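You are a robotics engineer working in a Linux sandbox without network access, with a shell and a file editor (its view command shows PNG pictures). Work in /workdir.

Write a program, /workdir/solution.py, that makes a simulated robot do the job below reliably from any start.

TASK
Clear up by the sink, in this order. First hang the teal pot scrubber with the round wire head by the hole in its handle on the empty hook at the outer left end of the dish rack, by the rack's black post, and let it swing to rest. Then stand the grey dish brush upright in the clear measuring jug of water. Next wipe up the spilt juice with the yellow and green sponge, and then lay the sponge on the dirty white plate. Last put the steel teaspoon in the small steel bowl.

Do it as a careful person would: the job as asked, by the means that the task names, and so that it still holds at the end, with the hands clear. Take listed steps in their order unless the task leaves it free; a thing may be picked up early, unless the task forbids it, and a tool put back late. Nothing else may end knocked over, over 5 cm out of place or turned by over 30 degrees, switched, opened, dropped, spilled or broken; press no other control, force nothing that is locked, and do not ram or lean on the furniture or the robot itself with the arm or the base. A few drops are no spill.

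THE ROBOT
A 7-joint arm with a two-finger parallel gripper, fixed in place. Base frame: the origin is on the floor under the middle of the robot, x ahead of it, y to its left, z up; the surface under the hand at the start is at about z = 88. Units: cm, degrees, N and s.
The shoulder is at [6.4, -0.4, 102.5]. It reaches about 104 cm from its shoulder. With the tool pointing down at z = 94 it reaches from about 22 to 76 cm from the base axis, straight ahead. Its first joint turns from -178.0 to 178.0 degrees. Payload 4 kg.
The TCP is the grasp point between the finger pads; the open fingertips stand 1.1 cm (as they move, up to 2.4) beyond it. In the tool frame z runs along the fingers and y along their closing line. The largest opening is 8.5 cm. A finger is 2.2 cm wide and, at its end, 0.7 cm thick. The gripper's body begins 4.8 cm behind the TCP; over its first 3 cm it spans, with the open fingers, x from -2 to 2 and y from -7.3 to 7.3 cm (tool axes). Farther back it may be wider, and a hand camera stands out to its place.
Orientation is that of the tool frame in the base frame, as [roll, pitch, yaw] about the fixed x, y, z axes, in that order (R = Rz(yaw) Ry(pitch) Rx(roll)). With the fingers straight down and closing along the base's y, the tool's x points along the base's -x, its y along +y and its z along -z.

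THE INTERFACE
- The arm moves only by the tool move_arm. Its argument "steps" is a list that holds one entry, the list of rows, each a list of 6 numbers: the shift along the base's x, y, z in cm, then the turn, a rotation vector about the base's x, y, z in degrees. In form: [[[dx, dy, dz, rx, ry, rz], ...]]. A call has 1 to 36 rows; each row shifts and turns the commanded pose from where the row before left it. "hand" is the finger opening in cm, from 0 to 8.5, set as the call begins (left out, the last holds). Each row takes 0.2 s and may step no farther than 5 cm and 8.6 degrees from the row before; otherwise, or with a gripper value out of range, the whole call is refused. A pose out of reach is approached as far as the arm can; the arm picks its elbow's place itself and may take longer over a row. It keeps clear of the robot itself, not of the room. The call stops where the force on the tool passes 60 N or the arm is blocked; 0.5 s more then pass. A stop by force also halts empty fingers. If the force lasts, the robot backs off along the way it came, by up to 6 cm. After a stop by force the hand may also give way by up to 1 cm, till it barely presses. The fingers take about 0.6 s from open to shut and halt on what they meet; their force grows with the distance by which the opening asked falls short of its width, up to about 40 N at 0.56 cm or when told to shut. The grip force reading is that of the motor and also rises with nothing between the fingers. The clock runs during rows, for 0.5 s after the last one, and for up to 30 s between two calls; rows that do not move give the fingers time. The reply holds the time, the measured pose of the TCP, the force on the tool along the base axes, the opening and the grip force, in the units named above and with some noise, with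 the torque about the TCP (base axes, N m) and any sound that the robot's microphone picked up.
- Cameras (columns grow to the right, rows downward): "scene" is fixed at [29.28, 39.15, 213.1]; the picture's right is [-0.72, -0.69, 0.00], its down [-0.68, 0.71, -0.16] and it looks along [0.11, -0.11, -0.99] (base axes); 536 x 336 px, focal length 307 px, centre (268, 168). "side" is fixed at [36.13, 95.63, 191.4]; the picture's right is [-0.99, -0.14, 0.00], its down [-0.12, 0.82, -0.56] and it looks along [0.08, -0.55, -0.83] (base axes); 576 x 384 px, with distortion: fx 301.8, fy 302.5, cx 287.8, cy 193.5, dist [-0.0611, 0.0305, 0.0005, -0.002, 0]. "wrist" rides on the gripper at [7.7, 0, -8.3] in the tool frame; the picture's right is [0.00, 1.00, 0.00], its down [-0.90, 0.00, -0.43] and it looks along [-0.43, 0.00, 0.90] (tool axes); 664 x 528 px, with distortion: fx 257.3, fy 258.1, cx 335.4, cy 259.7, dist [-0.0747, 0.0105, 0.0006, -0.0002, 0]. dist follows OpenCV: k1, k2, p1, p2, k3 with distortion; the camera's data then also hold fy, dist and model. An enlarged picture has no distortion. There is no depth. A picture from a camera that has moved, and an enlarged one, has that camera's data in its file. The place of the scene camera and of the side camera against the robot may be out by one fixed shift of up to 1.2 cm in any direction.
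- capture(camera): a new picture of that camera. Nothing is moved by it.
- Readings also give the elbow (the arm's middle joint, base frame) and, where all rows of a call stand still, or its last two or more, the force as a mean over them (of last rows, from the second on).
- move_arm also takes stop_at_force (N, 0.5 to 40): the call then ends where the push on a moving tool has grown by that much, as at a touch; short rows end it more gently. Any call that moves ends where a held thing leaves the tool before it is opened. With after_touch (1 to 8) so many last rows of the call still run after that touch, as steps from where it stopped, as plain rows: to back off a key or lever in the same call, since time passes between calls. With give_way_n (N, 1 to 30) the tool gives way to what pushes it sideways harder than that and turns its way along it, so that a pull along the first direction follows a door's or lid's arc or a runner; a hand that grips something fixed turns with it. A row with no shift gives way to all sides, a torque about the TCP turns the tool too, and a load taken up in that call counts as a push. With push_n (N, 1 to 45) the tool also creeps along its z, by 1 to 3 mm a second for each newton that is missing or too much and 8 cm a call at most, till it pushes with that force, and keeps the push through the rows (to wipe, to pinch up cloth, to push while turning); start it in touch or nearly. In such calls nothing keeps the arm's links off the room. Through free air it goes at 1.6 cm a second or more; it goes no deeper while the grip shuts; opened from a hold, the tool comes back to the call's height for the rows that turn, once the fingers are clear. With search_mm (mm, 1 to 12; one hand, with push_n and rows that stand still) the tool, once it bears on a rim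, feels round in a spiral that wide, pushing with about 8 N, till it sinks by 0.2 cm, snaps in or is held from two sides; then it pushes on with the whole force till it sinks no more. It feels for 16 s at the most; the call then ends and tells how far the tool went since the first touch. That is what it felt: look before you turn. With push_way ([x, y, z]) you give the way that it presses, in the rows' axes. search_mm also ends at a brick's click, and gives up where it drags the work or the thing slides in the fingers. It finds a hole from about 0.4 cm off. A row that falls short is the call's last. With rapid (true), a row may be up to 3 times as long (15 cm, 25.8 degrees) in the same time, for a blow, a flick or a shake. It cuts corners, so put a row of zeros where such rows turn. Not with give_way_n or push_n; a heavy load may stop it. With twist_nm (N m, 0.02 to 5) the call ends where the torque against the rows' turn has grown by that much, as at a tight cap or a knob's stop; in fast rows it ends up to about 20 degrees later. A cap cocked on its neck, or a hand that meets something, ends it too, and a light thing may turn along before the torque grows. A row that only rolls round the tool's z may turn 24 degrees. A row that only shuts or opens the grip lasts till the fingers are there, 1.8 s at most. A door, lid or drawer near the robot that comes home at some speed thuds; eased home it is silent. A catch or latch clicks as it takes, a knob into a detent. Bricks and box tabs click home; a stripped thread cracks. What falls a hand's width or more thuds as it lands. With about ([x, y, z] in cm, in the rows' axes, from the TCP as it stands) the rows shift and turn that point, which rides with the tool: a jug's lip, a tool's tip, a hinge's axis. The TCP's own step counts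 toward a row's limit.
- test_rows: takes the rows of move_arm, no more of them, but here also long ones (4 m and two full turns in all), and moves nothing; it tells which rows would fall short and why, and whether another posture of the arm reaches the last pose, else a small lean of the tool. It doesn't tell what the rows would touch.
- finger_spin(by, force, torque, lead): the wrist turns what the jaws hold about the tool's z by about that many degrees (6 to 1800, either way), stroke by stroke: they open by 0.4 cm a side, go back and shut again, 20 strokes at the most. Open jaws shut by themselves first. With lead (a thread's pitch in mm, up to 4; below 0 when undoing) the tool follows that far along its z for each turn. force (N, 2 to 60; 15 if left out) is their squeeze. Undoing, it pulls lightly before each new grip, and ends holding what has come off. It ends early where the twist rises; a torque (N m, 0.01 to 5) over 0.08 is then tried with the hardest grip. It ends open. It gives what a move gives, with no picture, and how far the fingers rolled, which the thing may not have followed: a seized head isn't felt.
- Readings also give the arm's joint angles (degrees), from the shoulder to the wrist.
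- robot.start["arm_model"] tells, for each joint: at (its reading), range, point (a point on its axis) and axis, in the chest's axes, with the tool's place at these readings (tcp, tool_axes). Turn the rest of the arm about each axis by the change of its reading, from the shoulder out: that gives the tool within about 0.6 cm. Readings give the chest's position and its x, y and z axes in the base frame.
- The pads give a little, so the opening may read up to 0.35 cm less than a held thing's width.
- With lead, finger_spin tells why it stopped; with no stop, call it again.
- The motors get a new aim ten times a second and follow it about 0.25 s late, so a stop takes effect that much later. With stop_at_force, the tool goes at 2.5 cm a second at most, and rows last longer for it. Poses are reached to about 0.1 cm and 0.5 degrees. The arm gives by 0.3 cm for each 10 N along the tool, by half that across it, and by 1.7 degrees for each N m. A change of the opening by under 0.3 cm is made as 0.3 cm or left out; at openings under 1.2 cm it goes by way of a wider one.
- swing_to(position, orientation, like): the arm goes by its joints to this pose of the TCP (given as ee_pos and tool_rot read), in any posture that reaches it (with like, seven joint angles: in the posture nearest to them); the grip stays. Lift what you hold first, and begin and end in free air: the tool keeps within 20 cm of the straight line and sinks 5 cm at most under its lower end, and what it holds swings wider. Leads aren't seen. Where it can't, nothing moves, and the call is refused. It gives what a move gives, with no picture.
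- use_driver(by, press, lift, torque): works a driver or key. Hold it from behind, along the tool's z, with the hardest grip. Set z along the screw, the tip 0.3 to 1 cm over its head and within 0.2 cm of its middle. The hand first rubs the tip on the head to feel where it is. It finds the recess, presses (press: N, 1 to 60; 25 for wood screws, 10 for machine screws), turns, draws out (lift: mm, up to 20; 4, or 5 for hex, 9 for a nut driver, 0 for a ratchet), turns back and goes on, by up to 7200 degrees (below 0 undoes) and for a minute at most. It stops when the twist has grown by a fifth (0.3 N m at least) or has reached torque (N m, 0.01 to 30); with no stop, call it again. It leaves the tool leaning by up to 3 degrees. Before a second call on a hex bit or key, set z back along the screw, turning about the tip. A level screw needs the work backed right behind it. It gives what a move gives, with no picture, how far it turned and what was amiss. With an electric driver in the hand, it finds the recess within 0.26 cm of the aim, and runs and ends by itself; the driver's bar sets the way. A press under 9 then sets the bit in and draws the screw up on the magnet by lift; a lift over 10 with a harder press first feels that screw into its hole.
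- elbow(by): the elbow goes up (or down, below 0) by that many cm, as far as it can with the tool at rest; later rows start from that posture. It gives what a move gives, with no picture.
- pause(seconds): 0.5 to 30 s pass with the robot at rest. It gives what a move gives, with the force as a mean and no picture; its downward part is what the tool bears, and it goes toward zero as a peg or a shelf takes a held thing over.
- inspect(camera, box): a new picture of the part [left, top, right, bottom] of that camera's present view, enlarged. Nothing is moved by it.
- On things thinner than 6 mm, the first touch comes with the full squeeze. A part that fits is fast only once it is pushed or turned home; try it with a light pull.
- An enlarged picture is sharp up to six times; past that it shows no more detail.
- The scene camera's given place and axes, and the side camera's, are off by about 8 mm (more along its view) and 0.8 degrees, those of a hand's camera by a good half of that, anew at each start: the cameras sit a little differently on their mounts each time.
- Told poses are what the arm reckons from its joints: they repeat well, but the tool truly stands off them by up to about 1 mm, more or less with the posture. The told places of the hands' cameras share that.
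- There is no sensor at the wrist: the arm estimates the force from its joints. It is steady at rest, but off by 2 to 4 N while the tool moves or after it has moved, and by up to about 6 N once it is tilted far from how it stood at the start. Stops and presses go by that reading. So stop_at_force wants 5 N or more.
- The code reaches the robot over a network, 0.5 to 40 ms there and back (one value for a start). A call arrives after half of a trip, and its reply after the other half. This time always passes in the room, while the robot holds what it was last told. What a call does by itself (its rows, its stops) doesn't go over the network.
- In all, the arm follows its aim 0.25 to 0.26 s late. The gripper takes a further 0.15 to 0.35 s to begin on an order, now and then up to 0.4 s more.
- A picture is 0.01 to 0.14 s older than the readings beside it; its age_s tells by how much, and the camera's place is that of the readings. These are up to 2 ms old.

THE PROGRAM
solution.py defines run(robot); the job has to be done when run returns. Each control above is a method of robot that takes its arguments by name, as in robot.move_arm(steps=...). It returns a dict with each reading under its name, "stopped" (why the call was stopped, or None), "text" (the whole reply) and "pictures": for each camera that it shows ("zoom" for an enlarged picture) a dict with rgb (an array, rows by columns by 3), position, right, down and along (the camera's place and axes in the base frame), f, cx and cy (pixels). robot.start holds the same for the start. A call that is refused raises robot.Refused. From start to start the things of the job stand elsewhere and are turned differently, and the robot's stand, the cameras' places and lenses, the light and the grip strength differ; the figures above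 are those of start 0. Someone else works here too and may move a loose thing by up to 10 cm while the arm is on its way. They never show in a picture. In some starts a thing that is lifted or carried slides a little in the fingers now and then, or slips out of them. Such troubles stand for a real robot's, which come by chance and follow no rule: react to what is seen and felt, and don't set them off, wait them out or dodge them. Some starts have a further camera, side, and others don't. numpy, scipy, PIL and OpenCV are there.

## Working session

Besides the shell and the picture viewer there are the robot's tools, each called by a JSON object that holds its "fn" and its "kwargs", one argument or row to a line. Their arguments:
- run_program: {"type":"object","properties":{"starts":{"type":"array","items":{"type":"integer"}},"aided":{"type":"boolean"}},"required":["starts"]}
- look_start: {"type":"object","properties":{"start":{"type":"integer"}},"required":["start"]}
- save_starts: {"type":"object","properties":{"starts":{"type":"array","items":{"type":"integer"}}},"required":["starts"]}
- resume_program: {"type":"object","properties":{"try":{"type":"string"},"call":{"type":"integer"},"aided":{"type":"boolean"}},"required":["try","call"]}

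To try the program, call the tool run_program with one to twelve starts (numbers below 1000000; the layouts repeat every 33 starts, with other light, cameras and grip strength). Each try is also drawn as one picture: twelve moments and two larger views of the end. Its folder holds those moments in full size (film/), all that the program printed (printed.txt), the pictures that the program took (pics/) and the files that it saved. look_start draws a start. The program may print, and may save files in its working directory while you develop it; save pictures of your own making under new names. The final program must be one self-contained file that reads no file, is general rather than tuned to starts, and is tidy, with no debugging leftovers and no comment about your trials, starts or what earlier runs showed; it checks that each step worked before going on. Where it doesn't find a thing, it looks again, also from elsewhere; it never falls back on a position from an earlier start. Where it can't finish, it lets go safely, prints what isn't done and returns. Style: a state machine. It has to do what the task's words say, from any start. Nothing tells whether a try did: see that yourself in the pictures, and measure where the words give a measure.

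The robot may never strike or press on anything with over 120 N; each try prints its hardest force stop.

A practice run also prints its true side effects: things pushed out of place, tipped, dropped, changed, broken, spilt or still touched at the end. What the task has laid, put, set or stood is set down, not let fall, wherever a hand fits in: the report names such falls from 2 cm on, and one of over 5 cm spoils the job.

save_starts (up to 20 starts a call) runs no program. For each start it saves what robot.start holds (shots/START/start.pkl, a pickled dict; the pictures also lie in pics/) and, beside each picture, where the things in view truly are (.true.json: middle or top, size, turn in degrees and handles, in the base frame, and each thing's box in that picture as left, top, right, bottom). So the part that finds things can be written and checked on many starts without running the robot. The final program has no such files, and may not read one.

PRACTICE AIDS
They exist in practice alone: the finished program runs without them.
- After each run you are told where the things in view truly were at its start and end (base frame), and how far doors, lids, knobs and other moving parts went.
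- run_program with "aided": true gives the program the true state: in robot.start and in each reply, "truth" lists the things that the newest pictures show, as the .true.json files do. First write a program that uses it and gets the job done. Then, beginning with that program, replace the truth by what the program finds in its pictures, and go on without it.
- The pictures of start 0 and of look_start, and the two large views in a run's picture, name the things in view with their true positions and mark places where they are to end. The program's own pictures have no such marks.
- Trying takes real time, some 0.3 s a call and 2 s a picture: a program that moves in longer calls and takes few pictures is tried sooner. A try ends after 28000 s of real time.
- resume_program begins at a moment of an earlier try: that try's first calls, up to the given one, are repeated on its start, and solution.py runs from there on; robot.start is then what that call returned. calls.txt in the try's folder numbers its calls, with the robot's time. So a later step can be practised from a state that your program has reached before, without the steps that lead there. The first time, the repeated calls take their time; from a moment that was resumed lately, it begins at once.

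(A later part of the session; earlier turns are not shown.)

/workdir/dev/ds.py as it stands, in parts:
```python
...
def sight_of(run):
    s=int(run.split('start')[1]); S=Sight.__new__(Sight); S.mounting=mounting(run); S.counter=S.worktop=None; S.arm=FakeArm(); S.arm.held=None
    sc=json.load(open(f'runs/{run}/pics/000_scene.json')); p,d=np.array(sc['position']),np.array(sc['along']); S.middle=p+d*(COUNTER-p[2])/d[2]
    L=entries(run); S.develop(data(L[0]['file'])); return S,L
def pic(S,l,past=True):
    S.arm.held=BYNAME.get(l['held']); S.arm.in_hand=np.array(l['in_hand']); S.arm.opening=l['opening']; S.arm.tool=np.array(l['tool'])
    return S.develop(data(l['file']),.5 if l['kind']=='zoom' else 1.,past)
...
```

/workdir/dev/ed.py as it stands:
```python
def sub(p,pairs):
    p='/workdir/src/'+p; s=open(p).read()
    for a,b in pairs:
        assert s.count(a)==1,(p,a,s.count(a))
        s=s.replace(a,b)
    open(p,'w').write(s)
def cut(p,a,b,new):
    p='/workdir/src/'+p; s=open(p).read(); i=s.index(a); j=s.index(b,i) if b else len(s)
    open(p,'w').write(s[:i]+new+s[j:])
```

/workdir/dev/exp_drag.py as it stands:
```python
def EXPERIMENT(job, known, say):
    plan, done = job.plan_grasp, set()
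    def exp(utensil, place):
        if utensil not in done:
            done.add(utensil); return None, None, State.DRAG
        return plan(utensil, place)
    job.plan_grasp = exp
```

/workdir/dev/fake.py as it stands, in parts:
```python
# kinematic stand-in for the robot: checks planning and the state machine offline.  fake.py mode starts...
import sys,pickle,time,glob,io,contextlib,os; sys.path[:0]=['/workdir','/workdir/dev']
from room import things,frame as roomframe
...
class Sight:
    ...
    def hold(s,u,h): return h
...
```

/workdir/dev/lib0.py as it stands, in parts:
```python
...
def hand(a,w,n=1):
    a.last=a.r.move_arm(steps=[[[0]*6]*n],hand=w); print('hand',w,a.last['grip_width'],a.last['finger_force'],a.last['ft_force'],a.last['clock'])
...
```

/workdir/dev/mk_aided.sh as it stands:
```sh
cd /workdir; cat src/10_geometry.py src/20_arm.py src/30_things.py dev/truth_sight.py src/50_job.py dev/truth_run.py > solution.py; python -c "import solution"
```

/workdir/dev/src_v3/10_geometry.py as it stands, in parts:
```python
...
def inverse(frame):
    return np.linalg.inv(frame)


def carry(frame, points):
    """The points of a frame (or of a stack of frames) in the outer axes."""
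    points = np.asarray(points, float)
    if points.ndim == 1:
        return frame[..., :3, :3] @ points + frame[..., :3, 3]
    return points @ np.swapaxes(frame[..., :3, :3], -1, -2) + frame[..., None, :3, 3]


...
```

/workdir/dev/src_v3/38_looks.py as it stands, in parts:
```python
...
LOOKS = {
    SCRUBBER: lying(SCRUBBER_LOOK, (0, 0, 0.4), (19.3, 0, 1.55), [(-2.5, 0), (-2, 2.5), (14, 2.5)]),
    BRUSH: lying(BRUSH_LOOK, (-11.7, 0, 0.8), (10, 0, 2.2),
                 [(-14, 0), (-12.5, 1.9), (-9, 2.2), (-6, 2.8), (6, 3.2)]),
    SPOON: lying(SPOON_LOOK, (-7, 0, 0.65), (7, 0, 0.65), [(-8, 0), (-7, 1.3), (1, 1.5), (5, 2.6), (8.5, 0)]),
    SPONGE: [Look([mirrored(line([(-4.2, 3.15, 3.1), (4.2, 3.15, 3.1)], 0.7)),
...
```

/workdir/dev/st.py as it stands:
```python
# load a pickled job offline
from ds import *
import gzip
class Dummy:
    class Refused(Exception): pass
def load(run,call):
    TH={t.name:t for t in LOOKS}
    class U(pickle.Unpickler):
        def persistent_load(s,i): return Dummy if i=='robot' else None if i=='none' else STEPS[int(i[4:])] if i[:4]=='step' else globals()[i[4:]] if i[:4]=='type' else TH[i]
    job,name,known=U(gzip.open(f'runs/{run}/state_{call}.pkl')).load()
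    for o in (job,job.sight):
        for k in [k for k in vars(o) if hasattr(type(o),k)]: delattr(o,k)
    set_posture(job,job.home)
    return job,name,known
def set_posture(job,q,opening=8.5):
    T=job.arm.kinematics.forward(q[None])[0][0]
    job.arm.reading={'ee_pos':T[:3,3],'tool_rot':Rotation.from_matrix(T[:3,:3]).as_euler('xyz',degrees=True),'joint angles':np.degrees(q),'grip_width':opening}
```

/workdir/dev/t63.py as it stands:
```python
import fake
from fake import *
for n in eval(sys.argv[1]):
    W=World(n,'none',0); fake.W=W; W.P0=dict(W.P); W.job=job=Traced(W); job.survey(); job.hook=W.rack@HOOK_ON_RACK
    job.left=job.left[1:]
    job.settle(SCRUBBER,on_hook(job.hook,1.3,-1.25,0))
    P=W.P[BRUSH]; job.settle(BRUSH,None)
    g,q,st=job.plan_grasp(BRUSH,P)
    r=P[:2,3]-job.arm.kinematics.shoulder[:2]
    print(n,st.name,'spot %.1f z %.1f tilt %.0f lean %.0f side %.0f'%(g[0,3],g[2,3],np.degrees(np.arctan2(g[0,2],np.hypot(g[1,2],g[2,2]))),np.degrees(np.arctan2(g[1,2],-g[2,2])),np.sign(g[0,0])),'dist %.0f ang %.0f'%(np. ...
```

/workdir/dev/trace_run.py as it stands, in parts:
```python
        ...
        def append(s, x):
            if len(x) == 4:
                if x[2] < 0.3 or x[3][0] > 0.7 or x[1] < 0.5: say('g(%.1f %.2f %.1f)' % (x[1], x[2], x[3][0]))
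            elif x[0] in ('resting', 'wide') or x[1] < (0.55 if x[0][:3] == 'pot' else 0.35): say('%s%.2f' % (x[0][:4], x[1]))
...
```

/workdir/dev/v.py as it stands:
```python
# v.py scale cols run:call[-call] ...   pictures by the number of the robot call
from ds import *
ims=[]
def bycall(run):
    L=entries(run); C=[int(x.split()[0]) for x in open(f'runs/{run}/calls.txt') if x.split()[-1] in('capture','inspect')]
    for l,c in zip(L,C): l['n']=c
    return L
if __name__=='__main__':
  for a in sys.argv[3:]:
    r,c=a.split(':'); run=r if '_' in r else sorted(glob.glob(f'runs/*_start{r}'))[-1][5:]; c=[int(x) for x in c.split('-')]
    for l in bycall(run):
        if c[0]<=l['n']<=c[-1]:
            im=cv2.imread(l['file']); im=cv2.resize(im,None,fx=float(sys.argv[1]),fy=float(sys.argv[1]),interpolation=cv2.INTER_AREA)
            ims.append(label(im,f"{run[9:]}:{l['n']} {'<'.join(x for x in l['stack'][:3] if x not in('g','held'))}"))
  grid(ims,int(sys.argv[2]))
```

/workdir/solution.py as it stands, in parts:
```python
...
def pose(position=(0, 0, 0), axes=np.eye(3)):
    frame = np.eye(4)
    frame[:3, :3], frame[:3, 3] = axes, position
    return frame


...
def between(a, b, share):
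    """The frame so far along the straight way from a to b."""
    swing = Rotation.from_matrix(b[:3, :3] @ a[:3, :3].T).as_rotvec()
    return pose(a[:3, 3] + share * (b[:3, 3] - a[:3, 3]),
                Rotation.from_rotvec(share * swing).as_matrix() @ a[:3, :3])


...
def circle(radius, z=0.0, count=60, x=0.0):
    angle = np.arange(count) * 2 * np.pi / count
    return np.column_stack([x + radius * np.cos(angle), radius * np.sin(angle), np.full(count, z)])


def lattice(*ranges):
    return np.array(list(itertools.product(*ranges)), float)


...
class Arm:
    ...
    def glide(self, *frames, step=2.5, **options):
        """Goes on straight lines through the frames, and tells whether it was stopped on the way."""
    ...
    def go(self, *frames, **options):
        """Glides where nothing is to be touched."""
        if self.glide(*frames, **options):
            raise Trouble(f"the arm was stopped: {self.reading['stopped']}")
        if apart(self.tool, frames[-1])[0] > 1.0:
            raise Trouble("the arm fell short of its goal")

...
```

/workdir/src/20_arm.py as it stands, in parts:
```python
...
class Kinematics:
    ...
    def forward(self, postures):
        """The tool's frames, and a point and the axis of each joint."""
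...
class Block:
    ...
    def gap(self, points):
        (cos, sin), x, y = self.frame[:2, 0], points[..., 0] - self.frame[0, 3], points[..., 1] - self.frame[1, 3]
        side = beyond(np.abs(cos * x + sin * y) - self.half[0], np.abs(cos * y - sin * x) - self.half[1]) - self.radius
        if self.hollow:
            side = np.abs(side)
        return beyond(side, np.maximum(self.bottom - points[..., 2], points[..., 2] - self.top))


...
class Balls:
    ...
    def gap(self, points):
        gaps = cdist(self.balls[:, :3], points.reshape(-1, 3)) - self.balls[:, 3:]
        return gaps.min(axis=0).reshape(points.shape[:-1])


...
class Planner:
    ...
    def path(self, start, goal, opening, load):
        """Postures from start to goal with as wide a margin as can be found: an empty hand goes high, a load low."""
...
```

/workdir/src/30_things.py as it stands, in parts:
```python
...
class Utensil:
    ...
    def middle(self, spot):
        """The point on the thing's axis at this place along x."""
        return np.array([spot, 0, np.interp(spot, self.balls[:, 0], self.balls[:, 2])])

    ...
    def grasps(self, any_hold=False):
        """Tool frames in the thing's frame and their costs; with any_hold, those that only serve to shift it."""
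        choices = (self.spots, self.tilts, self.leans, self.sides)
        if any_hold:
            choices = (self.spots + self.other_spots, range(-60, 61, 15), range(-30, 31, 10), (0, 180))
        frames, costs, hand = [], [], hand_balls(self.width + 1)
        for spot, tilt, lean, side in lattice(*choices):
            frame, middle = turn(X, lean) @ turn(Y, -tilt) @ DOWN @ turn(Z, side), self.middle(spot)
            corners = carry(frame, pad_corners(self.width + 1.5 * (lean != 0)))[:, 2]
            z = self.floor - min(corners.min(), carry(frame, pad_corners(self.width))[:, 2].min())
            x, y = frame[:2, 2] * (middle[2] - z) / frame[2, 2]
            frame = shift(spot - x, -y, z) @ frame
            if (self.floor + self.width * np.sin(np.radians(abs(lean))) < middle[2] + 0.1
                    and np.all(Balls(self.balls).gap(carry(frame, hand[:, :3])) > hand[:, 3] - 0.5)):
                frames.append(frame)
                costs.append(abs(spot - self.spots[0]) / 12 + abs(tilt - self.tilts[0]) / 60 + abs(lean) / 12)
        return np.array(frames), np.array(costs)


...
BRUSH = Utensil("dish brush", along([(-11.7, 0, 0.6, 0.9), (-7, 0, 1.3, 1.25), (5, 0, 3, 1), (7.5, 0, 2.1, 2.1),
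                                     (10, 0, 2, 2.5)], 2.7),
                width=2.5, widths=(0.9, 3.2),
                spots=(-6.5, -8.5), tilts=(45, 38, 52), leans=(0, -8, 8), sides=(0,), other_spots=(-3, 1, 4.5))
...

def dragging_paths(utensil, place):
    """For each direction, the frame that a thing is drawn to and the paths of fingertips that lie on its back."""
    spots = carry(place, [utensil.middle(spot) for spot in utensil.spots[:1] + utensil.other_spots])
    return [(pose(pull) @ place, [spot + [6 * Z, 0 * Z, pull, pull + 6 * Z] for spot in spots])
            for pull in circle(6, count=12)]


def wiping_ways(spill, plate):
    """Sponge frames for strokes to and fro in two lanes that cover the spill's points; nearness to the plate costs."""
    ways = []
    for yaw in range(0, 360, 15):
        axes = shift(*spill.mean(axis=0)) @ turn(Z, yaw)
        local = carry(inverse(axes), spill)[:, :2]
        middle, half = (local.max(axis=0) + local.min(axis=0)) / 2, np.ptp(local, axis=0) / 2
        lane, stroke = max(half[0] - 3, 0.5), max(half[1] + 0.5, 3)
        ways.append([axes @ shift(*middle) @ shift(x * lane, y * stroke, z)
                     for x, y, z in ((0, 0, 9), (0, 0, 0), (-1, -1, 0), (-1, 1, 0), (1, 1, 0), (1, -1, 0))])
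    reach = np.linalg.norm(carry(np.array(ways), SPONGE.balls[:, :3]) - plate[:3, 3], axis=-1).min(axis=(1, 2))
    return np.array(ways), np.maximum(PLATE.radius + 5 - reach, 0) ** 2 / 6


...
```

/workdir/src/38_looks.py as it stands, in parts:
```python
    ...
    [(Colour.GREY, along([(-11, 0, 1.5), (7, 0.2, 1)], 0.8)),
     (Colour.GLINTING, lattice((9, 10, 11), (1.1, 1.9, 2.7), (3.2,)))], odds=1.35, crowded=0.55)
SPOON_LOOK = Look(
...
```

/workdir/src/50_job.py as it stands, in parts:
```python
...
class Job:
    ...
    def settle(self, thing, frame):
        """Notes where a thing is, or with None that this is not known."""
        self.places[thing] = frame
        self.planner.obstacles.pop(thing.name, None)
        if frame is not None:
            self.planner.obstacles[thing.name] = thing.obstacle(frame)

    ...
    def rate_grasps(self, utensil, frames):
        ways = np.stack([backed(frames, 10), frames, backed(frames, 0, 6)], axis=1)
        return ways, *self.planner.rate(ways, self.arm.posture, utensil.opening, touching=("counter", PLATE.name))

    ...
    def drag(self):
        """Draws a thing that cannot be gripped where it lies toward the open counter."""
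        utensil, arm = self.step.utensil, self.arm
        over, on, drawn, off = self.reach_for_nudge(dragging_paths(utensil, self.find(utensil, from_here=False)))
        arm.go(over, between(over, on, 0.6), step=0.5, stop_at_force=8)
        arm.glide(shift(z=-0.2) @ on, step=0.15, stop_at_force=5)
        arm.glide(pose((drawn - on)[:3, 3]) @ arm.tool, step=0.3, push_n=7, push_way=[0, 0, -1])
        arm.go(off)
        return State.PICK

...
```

```bash
cd /workdir/dev; export OMP_NUM_THREADS=1 OPENBLAS_NUM_THREADS=1; cat > /tmp/e.py <<'E'
import sys; sys.path.insert(0,'/workdir/dev')
from ed import *
sub('38_looks.py',[("odds=1.35","odds=1.5")])
sub('30_things.py',[("""            if (self.floor + self.width * np.sin(np.radians(abs(lean))) < middle[2] + 0.1
                    and np.all(Balls(self.balls).gap(carry(frame, hand[:, :3])) > hand[:, 3] - 0.5)):
""","""            higher_pad = self.floor + (self.width + 1.5) * np.sin(np.radians(abs(lean)))
            if ((lean in self.leans or higher_pad < middle[2] - 0.6)
                    and np.all(Balls(self.balls).gap(carry(frame, hand[:, :3])) > hand[:, 3] - 0.5)):
""")])
E
python /tmp/e.py; python t63.py "[1,4,6,21,26,28]"; cat > t69.py <<'E'
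from st import *
job,name,known=load('055_start125',86)
P=job.places[BRUSH]; job.settle(BRUSH,None)
G,c=BRUSH.grasps(True); ways,q,more=job.rate_grasps(BRUSH,P@G)
for i in np.argsort(c+more)[:8]:
    g=G[i]; print('spot %.1f z %.1f tilt %.0f lean %.0f side %.0f'%(g[0,3],g[2,3],np.degrees(np.arctan2(g[0,2],np.hypot(g[1,2],g[2,2]))),np.degrees(np.arctan2(g[1,2],-g[2,2])),np.sign(g[0,0])),c[i],more[i])
T=json.load(open('runs/055_start125/trail.json'))
for t in T:
    if 76<t['call']<88 and 'q' in t:
        F=inverse(P)@job.arm.kinematics.forward(np.radians([t['q']]))[0][0]
        print(t['call'],t['name'],np.array(t['f']),carry(F,(0,0,2.4)),F[:3,2],F[:3,1],(t.get('stopped') or '')[:30])
E
python t69.py
```

```text
1 SHIFT spot -3.6 z 2.8 tilt 30 lean 0 side 1 dist 79 ang 48
4 SHIFT spot -3.0 z 2.6 tilt 0 lean 0 side 1 dist 68 ang 69
6 SHIFT spot 1.4 z 3.2 tilt -30 lean 10 side -1 dist 82 ang -132
21 SHIFT spot -5.7 z 2.8 tilt -30 lean 0 side -1 dist 78 ang -158
26 SHIFT spot 1.7 z 3.5 tilt -30 lean 20 side -1 dist 88 ang -133
28 STAND spot -7.8 z 3.1 tilt 38 lean -8 side 1 dist 76 ang -34
spot 1.2 z 2.7 tilt -45 lean 0 side -1 2.125 0.5532119695062631
spot 4.2 z 2.7 tilt -45 lean 0 side -1 2.4166666666666665 0.41551929042517183
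spot -1.8 z 3.0 tilt -45 lean 10 side -1 2.625 0.5086994626492928
spot 4.6 z 3.2 tilt -30 lean 10 side -1 3.0 0.3038117261778332
spot 1.6 z 3.0 tilt -45 lean 10 side -1 2.9583333333333335 0.5320605678680363
spot 4.6 z 3.2 tilt -30 lean 10 side 1 3.0 0.5550746545919908
spot 4.6 z 3.0 tilt -45 lean 10 side -1 3.25 0.5511843696032991
spot 1.6 z 3.0 tilt -45 lean 10 side 1 2.9583333333333335 0.908442443110588
77 swing_to [-1.1 -2.9 -1.5] [36.78 -9.68 25.76] [-0.21  0.54 -0.81] [ 0.97 -0.01 -0.25] 
78 swing_to [-0.6 -1.7 -0.6] [21.21 -3.39 26.46] [-0.23  0.52 -0.82] [ 0.97  0.01 -0.26] 
79 swing_to [-1.1 -1.8 -0.2] [ 6.21 -3.77 20.37] [-0.21  0.5  -0.84] [ 0.97 -0.   -0.24] 
81 move_arm [-1.1 -1.6 -0.4] [ 6.2  -3.83 20.27] [-0.21  0.5  -0.84] [ 0.97 -0.   -0.24] 
82 swing_to [-0.3 -1.6  1. ] [7.82 5.93 9.67] [ 0.03  0.71 -0.71] [ 1.   -0.04 -0.  ] 
83 move_arm [-0.3 -1.1  1.7] [7.82 5.94 6.09] [ 0.03  0.71 -0.71] [ 1.   -0.04  0.  ] 
84 move_arm [ 0.2 -2.6  2.8] [7.69 5.86 4.61] [ 0.02  0.71 -0.7 ] [ 1.   -0.03 -0.  ] stopped in row 16: the force o
85 move_arm [-3.7 -5.6  6.2] [4.81 1.13 0.7 ] [ 0.03  0.71 -0.7 ] [ 1.   -0.04  0.  ] 
86 move_arm [-0.7 -2.3  0.9] [4.33 0.38 8.99] [ 0.02  0.7  -0.71] [ 1.   -0.04  0.  ] 
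87 swing_to [-0.6 -3.6  0.1] [ 2.37 -1.79 57.2 ] [-0.36  0.93 -0.11] [ 0.85  0.28 -0.44] 
```

```bash
cd /workdir/dev; export OMP_NUM_THREADS=1 OPENBLAS_NUM_THREADS=1; cat > /tmp/e.py <<'E'
import sys; sys.path.insert(0,'/workdir/dev')
from ed import *
cut('30_things.py','def dragging_paths','def wiping_ways','''def dragging_paths(utensil, place):
    """For each direction, the frame that a thing is drawn to and the paths of fingertips from behind its axis."""
    spots = carry(place, lattice(utensil.spots[:1] + utensil.other_spots, (0,), (0,)))
    return [(pose(6 * pull) @ place, [spot + np.outer((-2.2, -2.2, 5, 5), pull) + np.outer((8, 0, 0, 8), Z)
                                      for spot in spots]) for pull in circle(1, count=12)]


''')
cut('50_job.py','        arm.go(over, between(over, on, 0.6)','        arm.go(off)','''        arm.glide(over, on, step=0.25, stop_at_force=5)
        arm.glide(pose((drawn - on)[:3, 3]) @ arm.tool, step=0.3, push_n=5, push_way=[0, 0, -1])
''')
E
python /tmp/e.py; cd ..; (cat src/*.py dev/exp_drag.py dev/trace_run.py) > solution.py; python -c "import solution"; cat > dev/drags.py <<'E'
import json,sys
for r in sys.argv[1:]:
    L=json.load(open(f'/workdir/runs/{r}/log2.json')); last=None
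    for l in L:
        n={'hang':'pot scrubber','stand':'dish brush','wipe':'sponge','lay':'sponge','put':'teaspoon'}.get((l['step'] or '-').split()[0]); t=l['truth'].get(n)
        if 'drag' in l['stack']: last=l['known'].get(n)
        elif last and t: print(r,n,last['centre'],last.get('yaw'),'->',t['centre'],t.get('yaw'),t.get('tilt')); last=None
E
```

```text
(no output)
```

{"fn": "run_program", "kwargs": {
  "starts": [125,133],
  "aided": true
}}

```text
start 125: the program ran to its end; ended at 585 s after 327 calls; force stops 0; side effects: none; picture: runs/056_start125/film.png
truly, at the start (base frame, cm): pot scrubber middle [22.9, -31.5, 89.4], turned -90.0 degrees; can opener hook top [13.0, -81.0, 116.7], turned 180.0 degrees; dish brush middle [68.7, -61.5, 90.0], turned -177.0 degrees; jug top [19.4, -50.6, 88.4], turned -174.0 degrees; sponge middle [48.9, -57.3, 89.6]; lunch plate middle [69.1, -31.8, 89.0], turned 147.0 degrees; teaspoon middle [42.1, -23.1, 88.7], turned 15.0 degrees; steel bowl middle [0.0, -76.6, 90.7], turned 180.0 degrees
truly, at the end (base frame, cm): pot scrubber middle [13.1, -80.6, 105.4], turned -7.0 degrees; can opener hook top [13.0, -81.0, 116.7], turned 180.0 degrees; dish brush middle [18.3, -48.0, 99.2], turned -74.0 degrees; sponge middle [69.0, -31.7, 90.2]; lunch plate middle [69.1, -31.8, 89.0], turned 147.0 degrees; teaspoon middle [-4.0, -76.2, 92.0], turned 33.0 degrees; steel bowl middle [-0.4, -76.2, 90.7], turned 177.0 degrees; patterned bowl middle [-0.9, -74.6, 127.3], turned 4.0 degrees; rice bowl middle [3.1, -74.6, 128.1], turned -156.0 degrees; marbled dish middle [-6.9, -75.3, 128.6], turned 6.0 degrees; ribbed glass middle [-15.0, -79.4, 130.3], turned 180.0 degrees; measuring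 jug middle [17.8, -50.9, 95.2], turned -177.0 degrees
truly, parts that move: cutlery drawer slides from 0 (shut) to 420 (open) mm: 0 at the start, 0 to 0 on the way, 0 at the end; utensil drawer slides from 0 (shut) to 420 (open) mm: 0 at the start, 0 to 0 on the way, 0 at the end; spray bottle trigger turns from 0 (shut) to 20 (open) degrees: -0 at the start, -0 to -0 on the way, -0 at the end; kettle switch turns from 0 (shut) to 14 (open) degrees: 0 at the start, 0 to 0 on the way, 0 at the end; tea drawer slides from 0 (shut) to 420 (open) mm: 0 at the start, 0 to 0 on the way, 0 at the end; kettle lid turns from 0 (shut) to 82 (open) degrees: -0 at the start, -0 to -0 on the way, -0 at the end; right cup cupboard door turns from 0 (shut) to 90 (open) degrees: 0 at the start, 0 to 0 on the way, 0 at the end; tap spout turns from 0 (shut) to 35 (open) degrees: 0 at the start, 0 to 0 on the way, 0 at the end
SURVEY@0 FIND_HOOK@13 PICK@25 DRAG@25 PICK@37 HANG@48 CHECK@67 PICK@73 DRAG@73 PICK@85 slid(2.8,30) SHIFT@103 slid(3.2,10)
shift: the dish brush has slid in the fingers
RECOVER@105 slid(1.2,5) slid(1.5,9) dish0.35 SHIFT@116 slid(1.3,7) PICK@127 g(1.0 0.42 0.8) STAND@147 dish0.33 slid(1.0,18) slid(0.3,16) dish0.34 slid(0.4,16) slid(0.5,17) slid(0.4,10)
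stand: the dish brush keeps sliding in the fingers
RECOVER@163 slid(0.3,10) dish0.26 slid(0.6,11) dish0.32 STAND@169 dish0.28 dish0.34 slid(0.7,14) dish0.34 slid(0.4,16) dish0.34
stand: the brush did not go into the jug
RECOVER@180 dish0.22 slid(0.2,8) dish0.24 slid(0.3,8) SHIFT@186 dish0.34 slid(0.6,10) slid(0.3,11) slid(0.3,9) PICK@203 STAND@214 dish0.35 dish0.28 dish0.30 dish0.30 dish0.34 CHECK@235 rest0.33 PICK@240 DRAG@240 PICK@249 WIPE@261 CHECK@271 LAY@273 g(0.9 0.23 0.1) CHECK@283 rest0.89 PICK@286 DRAG@286 PICK@294 PUT@308 g(0.6 0.26 0.3) CHECK@319 rest0.37 PARK@323 tilt 114 clock 585 cpu 87

start 133: the program ran to its end; ended at 455 s after 244 calls; force stops 0; side effects: none; picture: runs/056_start133/film.png
truly, at the start (base frame, cm): pot scrubber middle [36.5, 17.9, 89.4], turned 0.0 degrees; can opener hook top [86.0, 8.0, 116.7], turned -90.0 degrees; dish brush middle [65.8, 51.4, 90.0], turned 89.0 degrees; sponge middle [54.3, 47.6, 89.6]; lunch plate middle [34.1, 60.3, 89.0], turned 87.0 degrees; teaspoon middle [27.3, 31.0, 88.7], turned 79.0 degrees; steel bowl middle [81.6, -5.0, 90.7], turned -90.0 degrees; measuring jug middle [55.3, -1.2, 95.2], turned 78.0 degrees; rice bowl middle [79.6, -1.8, 128.1], turned -66.0 degrees; patterned bowl middle [79.6, -5.9, 127.3], turned 94.0 degrees
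truly, at the end (base frame, cm): pot scrubber middle [85.7, 8.0, 105.3], turned 92.0 degrees; can opener hook top [86.0, 8.0, 116.7], turned -90.0 degrees; dish brush middle [54.5, -0.2, 99.9], turned -68.0 degrees; sponge middle [34.2, 60.4, 90.2]; lunch plate middle [34.1, 60.3, 89.0], turned 87.0 degrees; teaspoon middle [82.7, -8.9, 92.2], turned 106.0 degrees; steel bowl middle [81.6, -5.0, 90.7], turned -90.0 degrees; measuring jug middle [55.3, -1.2, 95.2], turned 78.0 degrees; patterned bowl middle [79.6, -5.9, 127.3], turned 94.0 degrees; rice bowl middle [79.6, -1.8, 128.1], turned -66.0 degrees; marbled dish middle [80.3, -11.8, 128.6], turned 96.0 degrees; ribbed glass middle [84.4, -20.0, 130.3], turned -90.0 degrees; tap spout middle [79.2, -29.5, 114.0], turned to 0.0 degrees (shut 0.0, open 35.0)
truly, parts that move: tap spout turns from 0 (shut) to 35 (open) degrees: 0 at the start, 0 to 0 on the way, 0 at the end; cutlery drawer slides from 0 (shut) to 420 (open) mm: 0 at the start, 0 to 0 on the way, 0 at the end; utensil drawer slides from 0 (shut) to 420 (open) mm: 0 at the start, 0 to 0 on the way, 0 at the end; spray bottle trigger turns from 0 (shut) to 20 (open) degrees: -0 at the start, -0 to -0 on the way, -0 at the end; kettle switch turns from 0 (shut) to 14 (open) degrees: 0 at the start, 0 to 0 on the way, 0 at the end; tea drawer slides from 0 (shut) to 420 (open) mm: 0 at the start, 0 to 0 on the way, 0 at the end; tap lever turns from 0 (shut) to 48 (open) degrees: 0 at the start, 0 to 0 on the way, 0 at the end
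SURVEY@0 FIND_HOOK@12 PICK@22 DRAG@22 PICK@32 HANG@48 CHECK@65 PICK@71 DRAG@71 PICK@86 g(0.6 0.29 0.3) dish0.30 slid(1.0,6) SHIFT@105 dish0.28 PICK@112 slid(1.1,5) STAND@123 slid(0.8,3) CHECK@150 rest0.24 PICK@155 DRAG@155 PICK@163 WIPE@175 CHECK@186 LAY@189 CHECK@198 rest0.87 PICK@201 DRAG@201 PICK@211 g(1.0 0.42 0.9) PUT@227 g(0.0 0.00 0.5) CHECK@237 rest0.29 PARK@241 tilt 71 clock 455 cpu 58
```

```bash
cd /workdir/dev; python drags.py 056_start125 056_start133; python v.py 0.6 4 056_start125:95-186
```

```text
056_start125 pot scrubber [22.9, -31.5, 89.4] -90.0 -> [30.0, -31.6, 89.4] -90.0 91
056_start125 dish brush [68.7, -61.5, 90.0] -177.0 -> [70.9, -54.9, 90.0] 168.0 0
056_start125 sponge [48.9, -57.3, 89.6] None -> [52.3, -51.2, 89.6] None None
056_start125 teaspoon [42.1, -23.1, 88.7] 15.0 -> [44.1, -29.3, 88.7] 45.0 18
056_start133 pot scrubber [36.5, 17.9, 89.4] 0.0 -> [41.7, 21.4, 89.4] 6.0 91
056_start133 dish brush [65.8, 51.4, 90.0] 89.0 -> [62.9, 52.3, 90.0] 72.0 4
056_start133 sponge [54.3, 47.6, 89.6] None -> [47.3, 47.4, 89.6] None None
056_start133 teaspoon [27.3, 31.0, 88.7] 79.0 -> [32.3, 37.7, 88.7] 76.0 13
```

View /workdir/view/a.png

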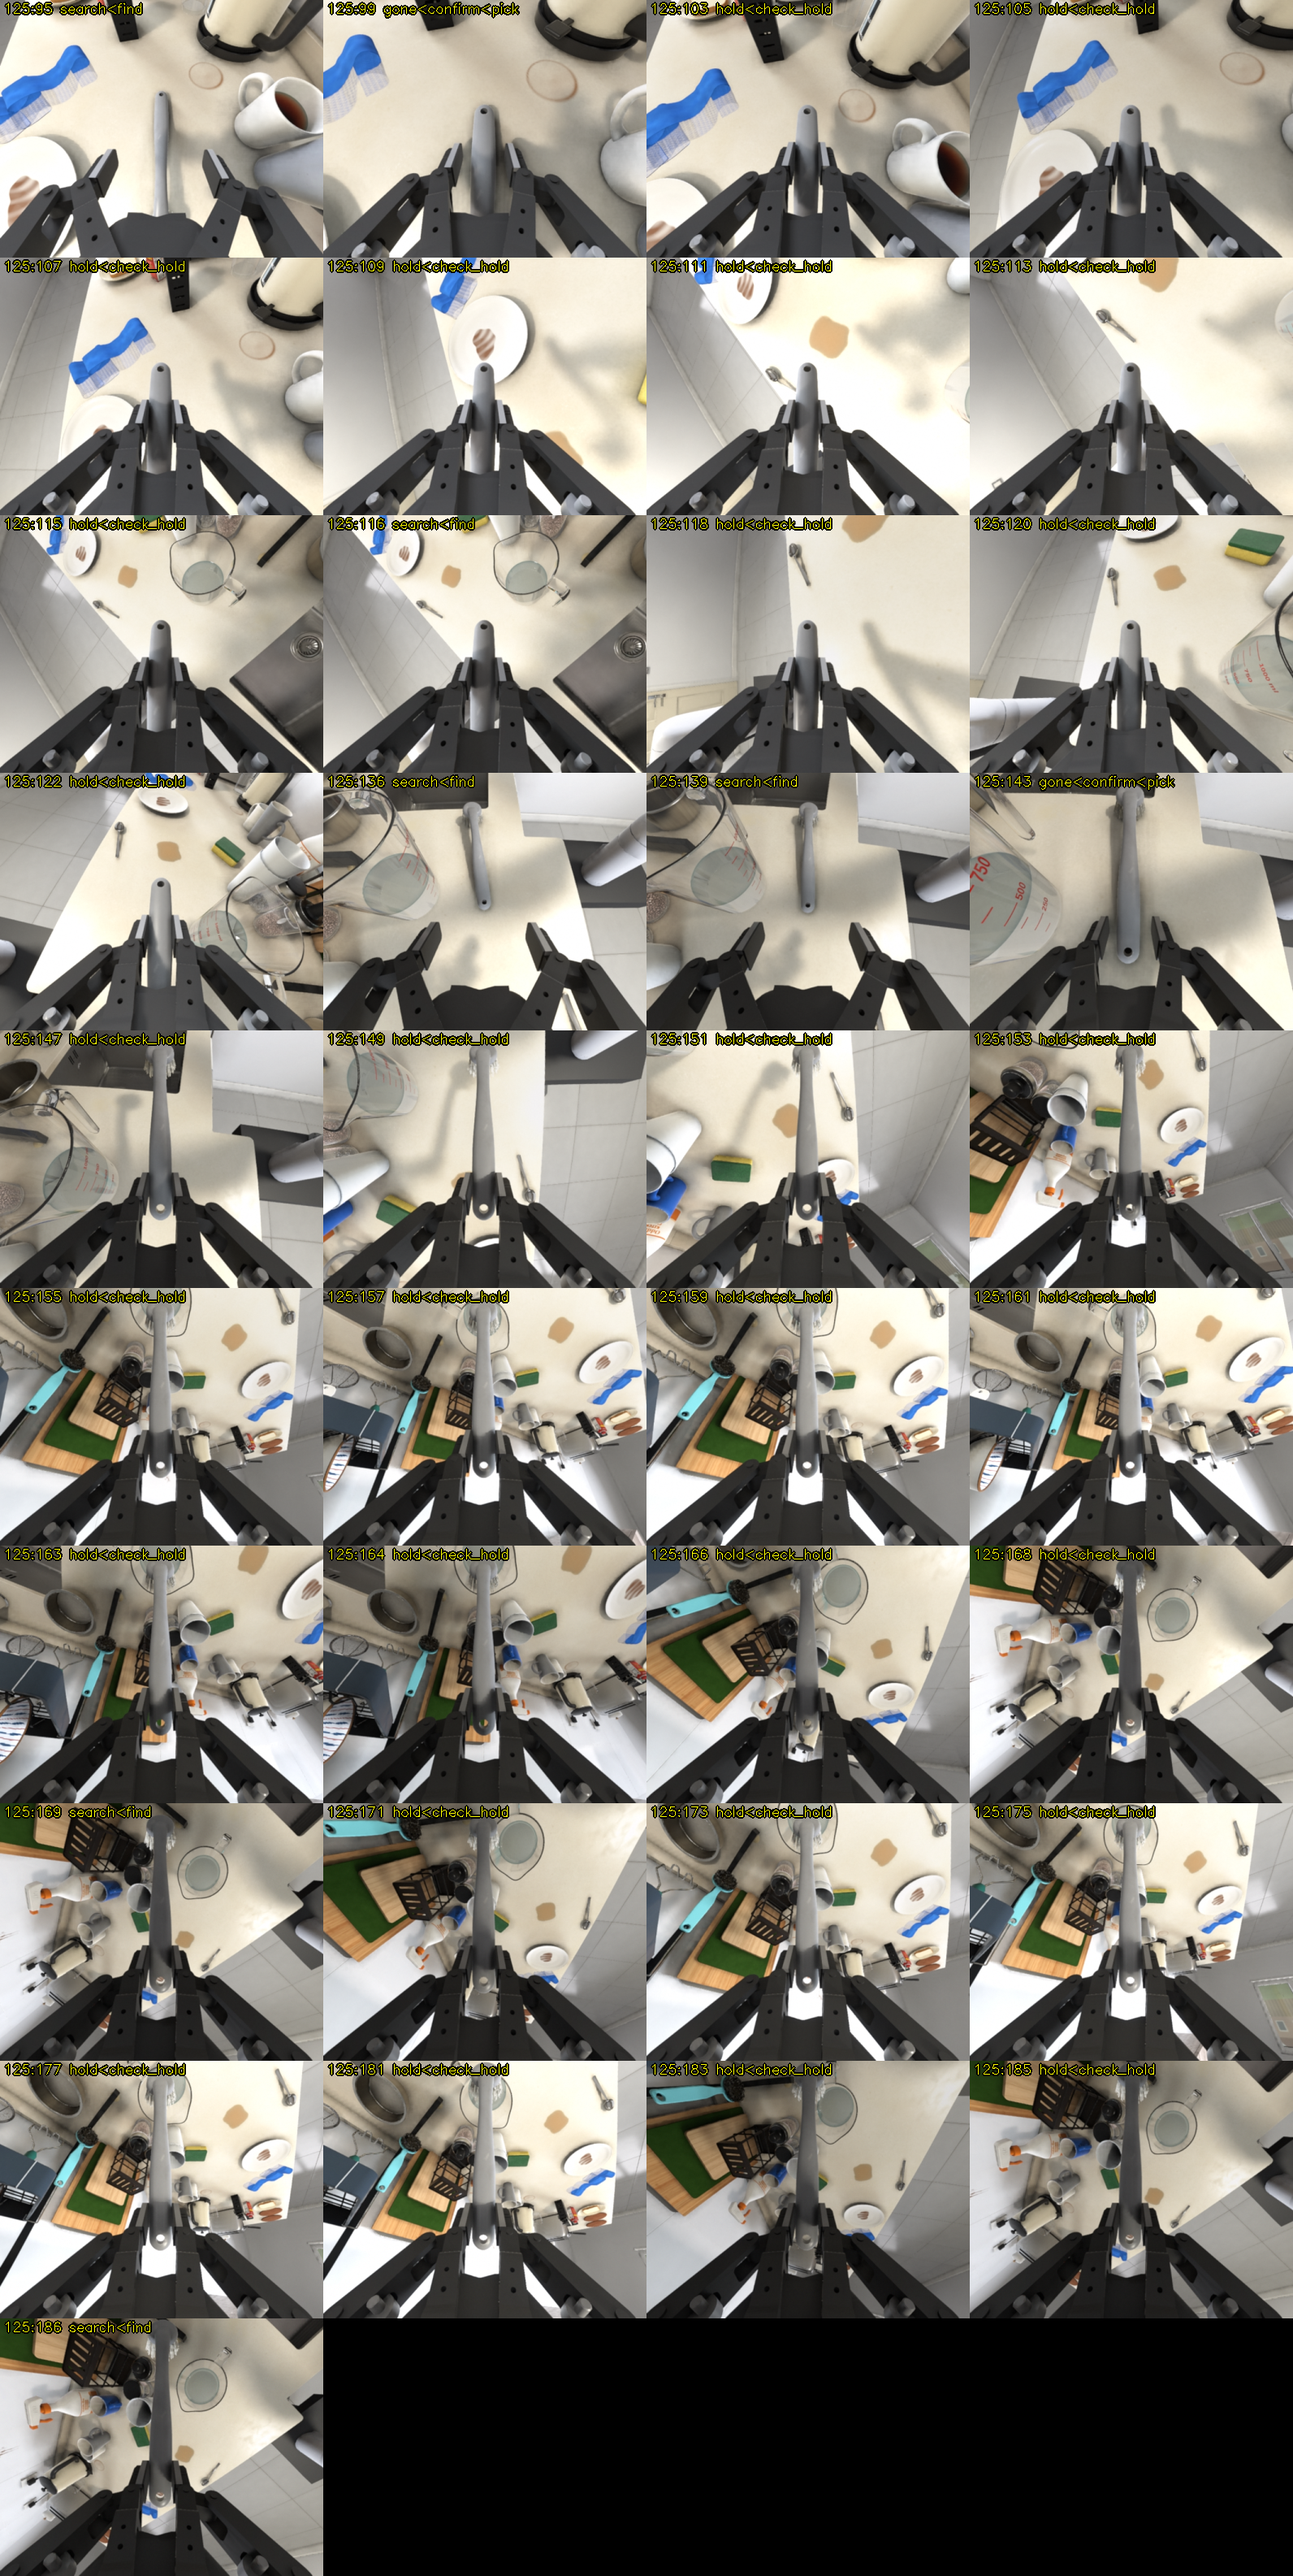

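```bash
cd /workdir/dev; export OMP_NUM_THREADS=1 OPENBLAS_NUM_THREADS=1; cat > t83.py <<'E'
from ds import *
import vis
# errors of the brush's hold against the truth, chained as in a run
def chains(runs):
    for run in runs:
        S,L=sight_of(run); cur=[]
        for l in L:
            if l['held']=='dish brush' and 'check_hold' in l['stack']: cur.append(l)
            elif not l['held'] and cur: yield run,S,cur; cur=[]
def head_error(l,h):
    t=l['truth'].get('dish brush')
    if not t: return np.full(3,np.nan)
    c=np.array(t['centre']); d=c-t['handles'][0]; head=c+d*10/6.55
    T=np.array(l['tool']); return carry(h,(10,0,2.0+1.0))-carry(inverse(T),head)
RUNS_=sorted(os.path.basename(d) for d in glob.glob('runs/047_*')+glob.glob('runs/05[456]_*'))
if __name__=='__main__':
  for run,S,cur in chains(RUNS_[int(sys.argv[1])::2]):
    h=np.array(cur[0]['in_hand']); e0=head_error(cur[0],h); out=[]
    if len(sys.argv)>2: LOOKS[BRUSH]=LOOKS[BRUSH][:1]
    for l in cur:
        p=pic(S,l,False); S.picture=lambda past_load=True:p
        h=S.hold(BRUSH,h); out.append(np.linalg.norm(head_error(l,h)))
    print(run,'spot %.1f'%carry(inverse(np.array(cur[0]['in_hand'])),(0,0,1))[0],'prior %.1f'%np.linalg.norm(e0),np.round(out,1),flush=True)
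E
(python t83.py 0 > /tmp/a0; python t83.py 0 u > /tmp/b0) & python t83.py 1 > /tmp/a1; python t83.py 1 u > /tmp/b1; wait; sort /tmp/a0 /tmp/a1; echo upright only; sort /tmp/b0 /tmp/b1
```

```text
047_start136 spot -9.5 prior 6.4 [0.7 0.7 0.6 0.6 0.7]
047_start137 spot -7.0 prior 0.7 [0.9 0.7 0.8 0.7 1.  0.7 1. ]
047_start138 spot -7.0 prior 0.9 [0.8 0.6 1.2 0.7 0.7]
047_start138 spot 1.0 prior 0.2 [0.9 0.9 1.  0.6 0.2 0.9 0.8 1.4]
047_start139 spot -7.0 prior 0.8 [1.3 0.7 0.7 0.8 1.1 0.7 0.9]
047_start140 spot -6.9 prior 0.2 [1.7 1.5 0.7 0.6 0.5 0.7 1. ]
047_start141 spot -7.0 prior 0.3 [0.5 0.2 0.5 0.5 0.4 0.9 0.8]
047_start142 spot -7.0 prior 1.0 [0.4]
047_start142 spot -7.0 prior 2.0 [2.  1.6 2.  0.9 2.5 1.9 1.8 1.2 1.5 1.4]
047_start143 spot -7.0 prior 0.5 [0.8 0.4 0.5 1.2 0.4 0.5 0.5 0.6 0.5]
047_start144 spot -6.9 prior 0.2 [1.  1.3 0.8 1.  0.6 0.9]
047_start145 spot -9.3 prior 0.6 [0.6 0.3 0.7 0.8 0.3 0.2 0.4]
047_start146 spot -7.0 prior 0.6 [0.8 0.4 0.7 1.  0.9 0.6 0.3]
047_start147 spot -7.0 prior 0.4 [0.8 0.6 0.8 0.7 0.5 0.8]
054_start125 spot -5.0 prior 0.7 [1.4 1.6 1.4 0.9 1.7]
054_start125 spot -7.1 prior 0.3 [1.1 1.  0.6 1.7 0.7 1.5]
054_start133 spot -7.0 prior 0.6 [1.1 1.3 0.7 0.7 0.7 1.6]
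055_start133 spot -7.0 prior 0.7 [0.9 1.1 1.1 1.6 1.3 1.1]
056_start125 spot -5.9 prior 0.6 [10.  11.4  9.5 11.  10.  10.6 10.5 10.3  9.4  8.7]
056_start125 spot -7.0 prior 0.4 [0.6 0.6 0.7 1.1 1.1 0.7 0.8]
056_start125 spot -9.4 prior 0.3 [0.3 0.6 0.5 0.6 4.9 0.7 5.1 1.  2.8 2.9 0.6 0.5 0.4 4.  4.4 4.8 5.8 4.  1.4 0.9 0.4 0.4 0.5 0.6 0.7]
056_start133 spot -7.0 prior 0.6 [1.  1.  0.8 1.1 1.  0.9 0.8 0.9 1.1 0.7]
056_start133 spot 5.5 prior 0.5 [1.3 1.1]
upright only
047_start136 spot -9.5 prior 6.4 [0.7 0.7 0.6 0.6 0.7]
047_start137 spot -7.0 prior 0.7 [0.9 0.7 0.8 0.7 1.  0.7 1. ]
047_start138 spot -7.0 prior 0.9 [0.8 0.6 1.2 0.7 0.7]
047_start138 spot 1.0 prior 0.2 [0.9 0.9 1.  0.6 0.2 0.9 0.8 1.4]
047_start139 spot -7.0 prior 0.8 [1.3 0.7 0.7 0.8 1.1 0.7 0.9]
047_start140 spot -6.9 prior 0.2 [1.7 1.5 0.7 0.6 0.5 0.7 1. ]
047_start141 spot -7.0 prior 0.3 [0.5 0.2 0.5 0.5 0.4 0.9 0.8]
047_start142 spot -7.0 prior 1.0 [0.4]
047_start142 spot -7.0 prior 2.0 [4.1 3.9 3.5 5.9 7.5 6.  6.  5.8 5.9 5.5]
047_start143 spot -7.0 prior 0.5 [0.8 0.4 0.5 1.2 0.4 0.5 0.5 0.6 0.5]
047_start144 spot -6.9 prior 0.2 [1.  1.3 0.8 1.  0.6 0.9]
047_start145 spot -9.3 prior 0.6 [0.6 0.3 0.7 0.8 0.3 0.2 0.4]
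047_start146 spot -7.0 prior 0.6 [0.8 0.4 0.7 1.  0.9 0.6 0.3]
047_start147 spot -7.0 prior 0.4 [0.8 0.6 0.8 0.7 0.5 0.8]
054_start125 spot -5.0 prior 0.7 [1.4 1.6 1.4 0.9 1.7]
054_start125 spot -7.1 prior 0.3 [1.1 1.  0.6 1.7 0.7 1.5]
054_start133 spot -7.0 prior 0.6 [1.1 1.3 0.7 0.7 0.7 1.6]
055_start133 spot -7.0 prior 0.7 [0.9 1.1 1.1 1.6 1.3 1.1]
056_start125 spot -5.9 prior 0.6 [10.  11.4  9.5 11.  10.  10.6 10.5 10.3  9.4  8.7]
056_start125 spot -7.0 prior 0.4 [0.6 0.6 0.7 1.1 1.1 0.7 0.8]
056_start125 spot -9.4 prior 0.3 [0.3 0.6 0.5 0.6 4.9 0.7 5.1 1.  2.8 2.9 0.6 0.5 0.4 4.  4.4 4.8 5.8 4.  1.4 0.9 0.4 0.4 0.5 0.6 0.7]
056_start133 spot -7.0 prior 0.6 [1.  1.  0.8 1.1 1.  0.9 0.8 0.9 1.1 0.7]
056_start133 spot 5.5 prior 0.5 [1.3 1.1]
```

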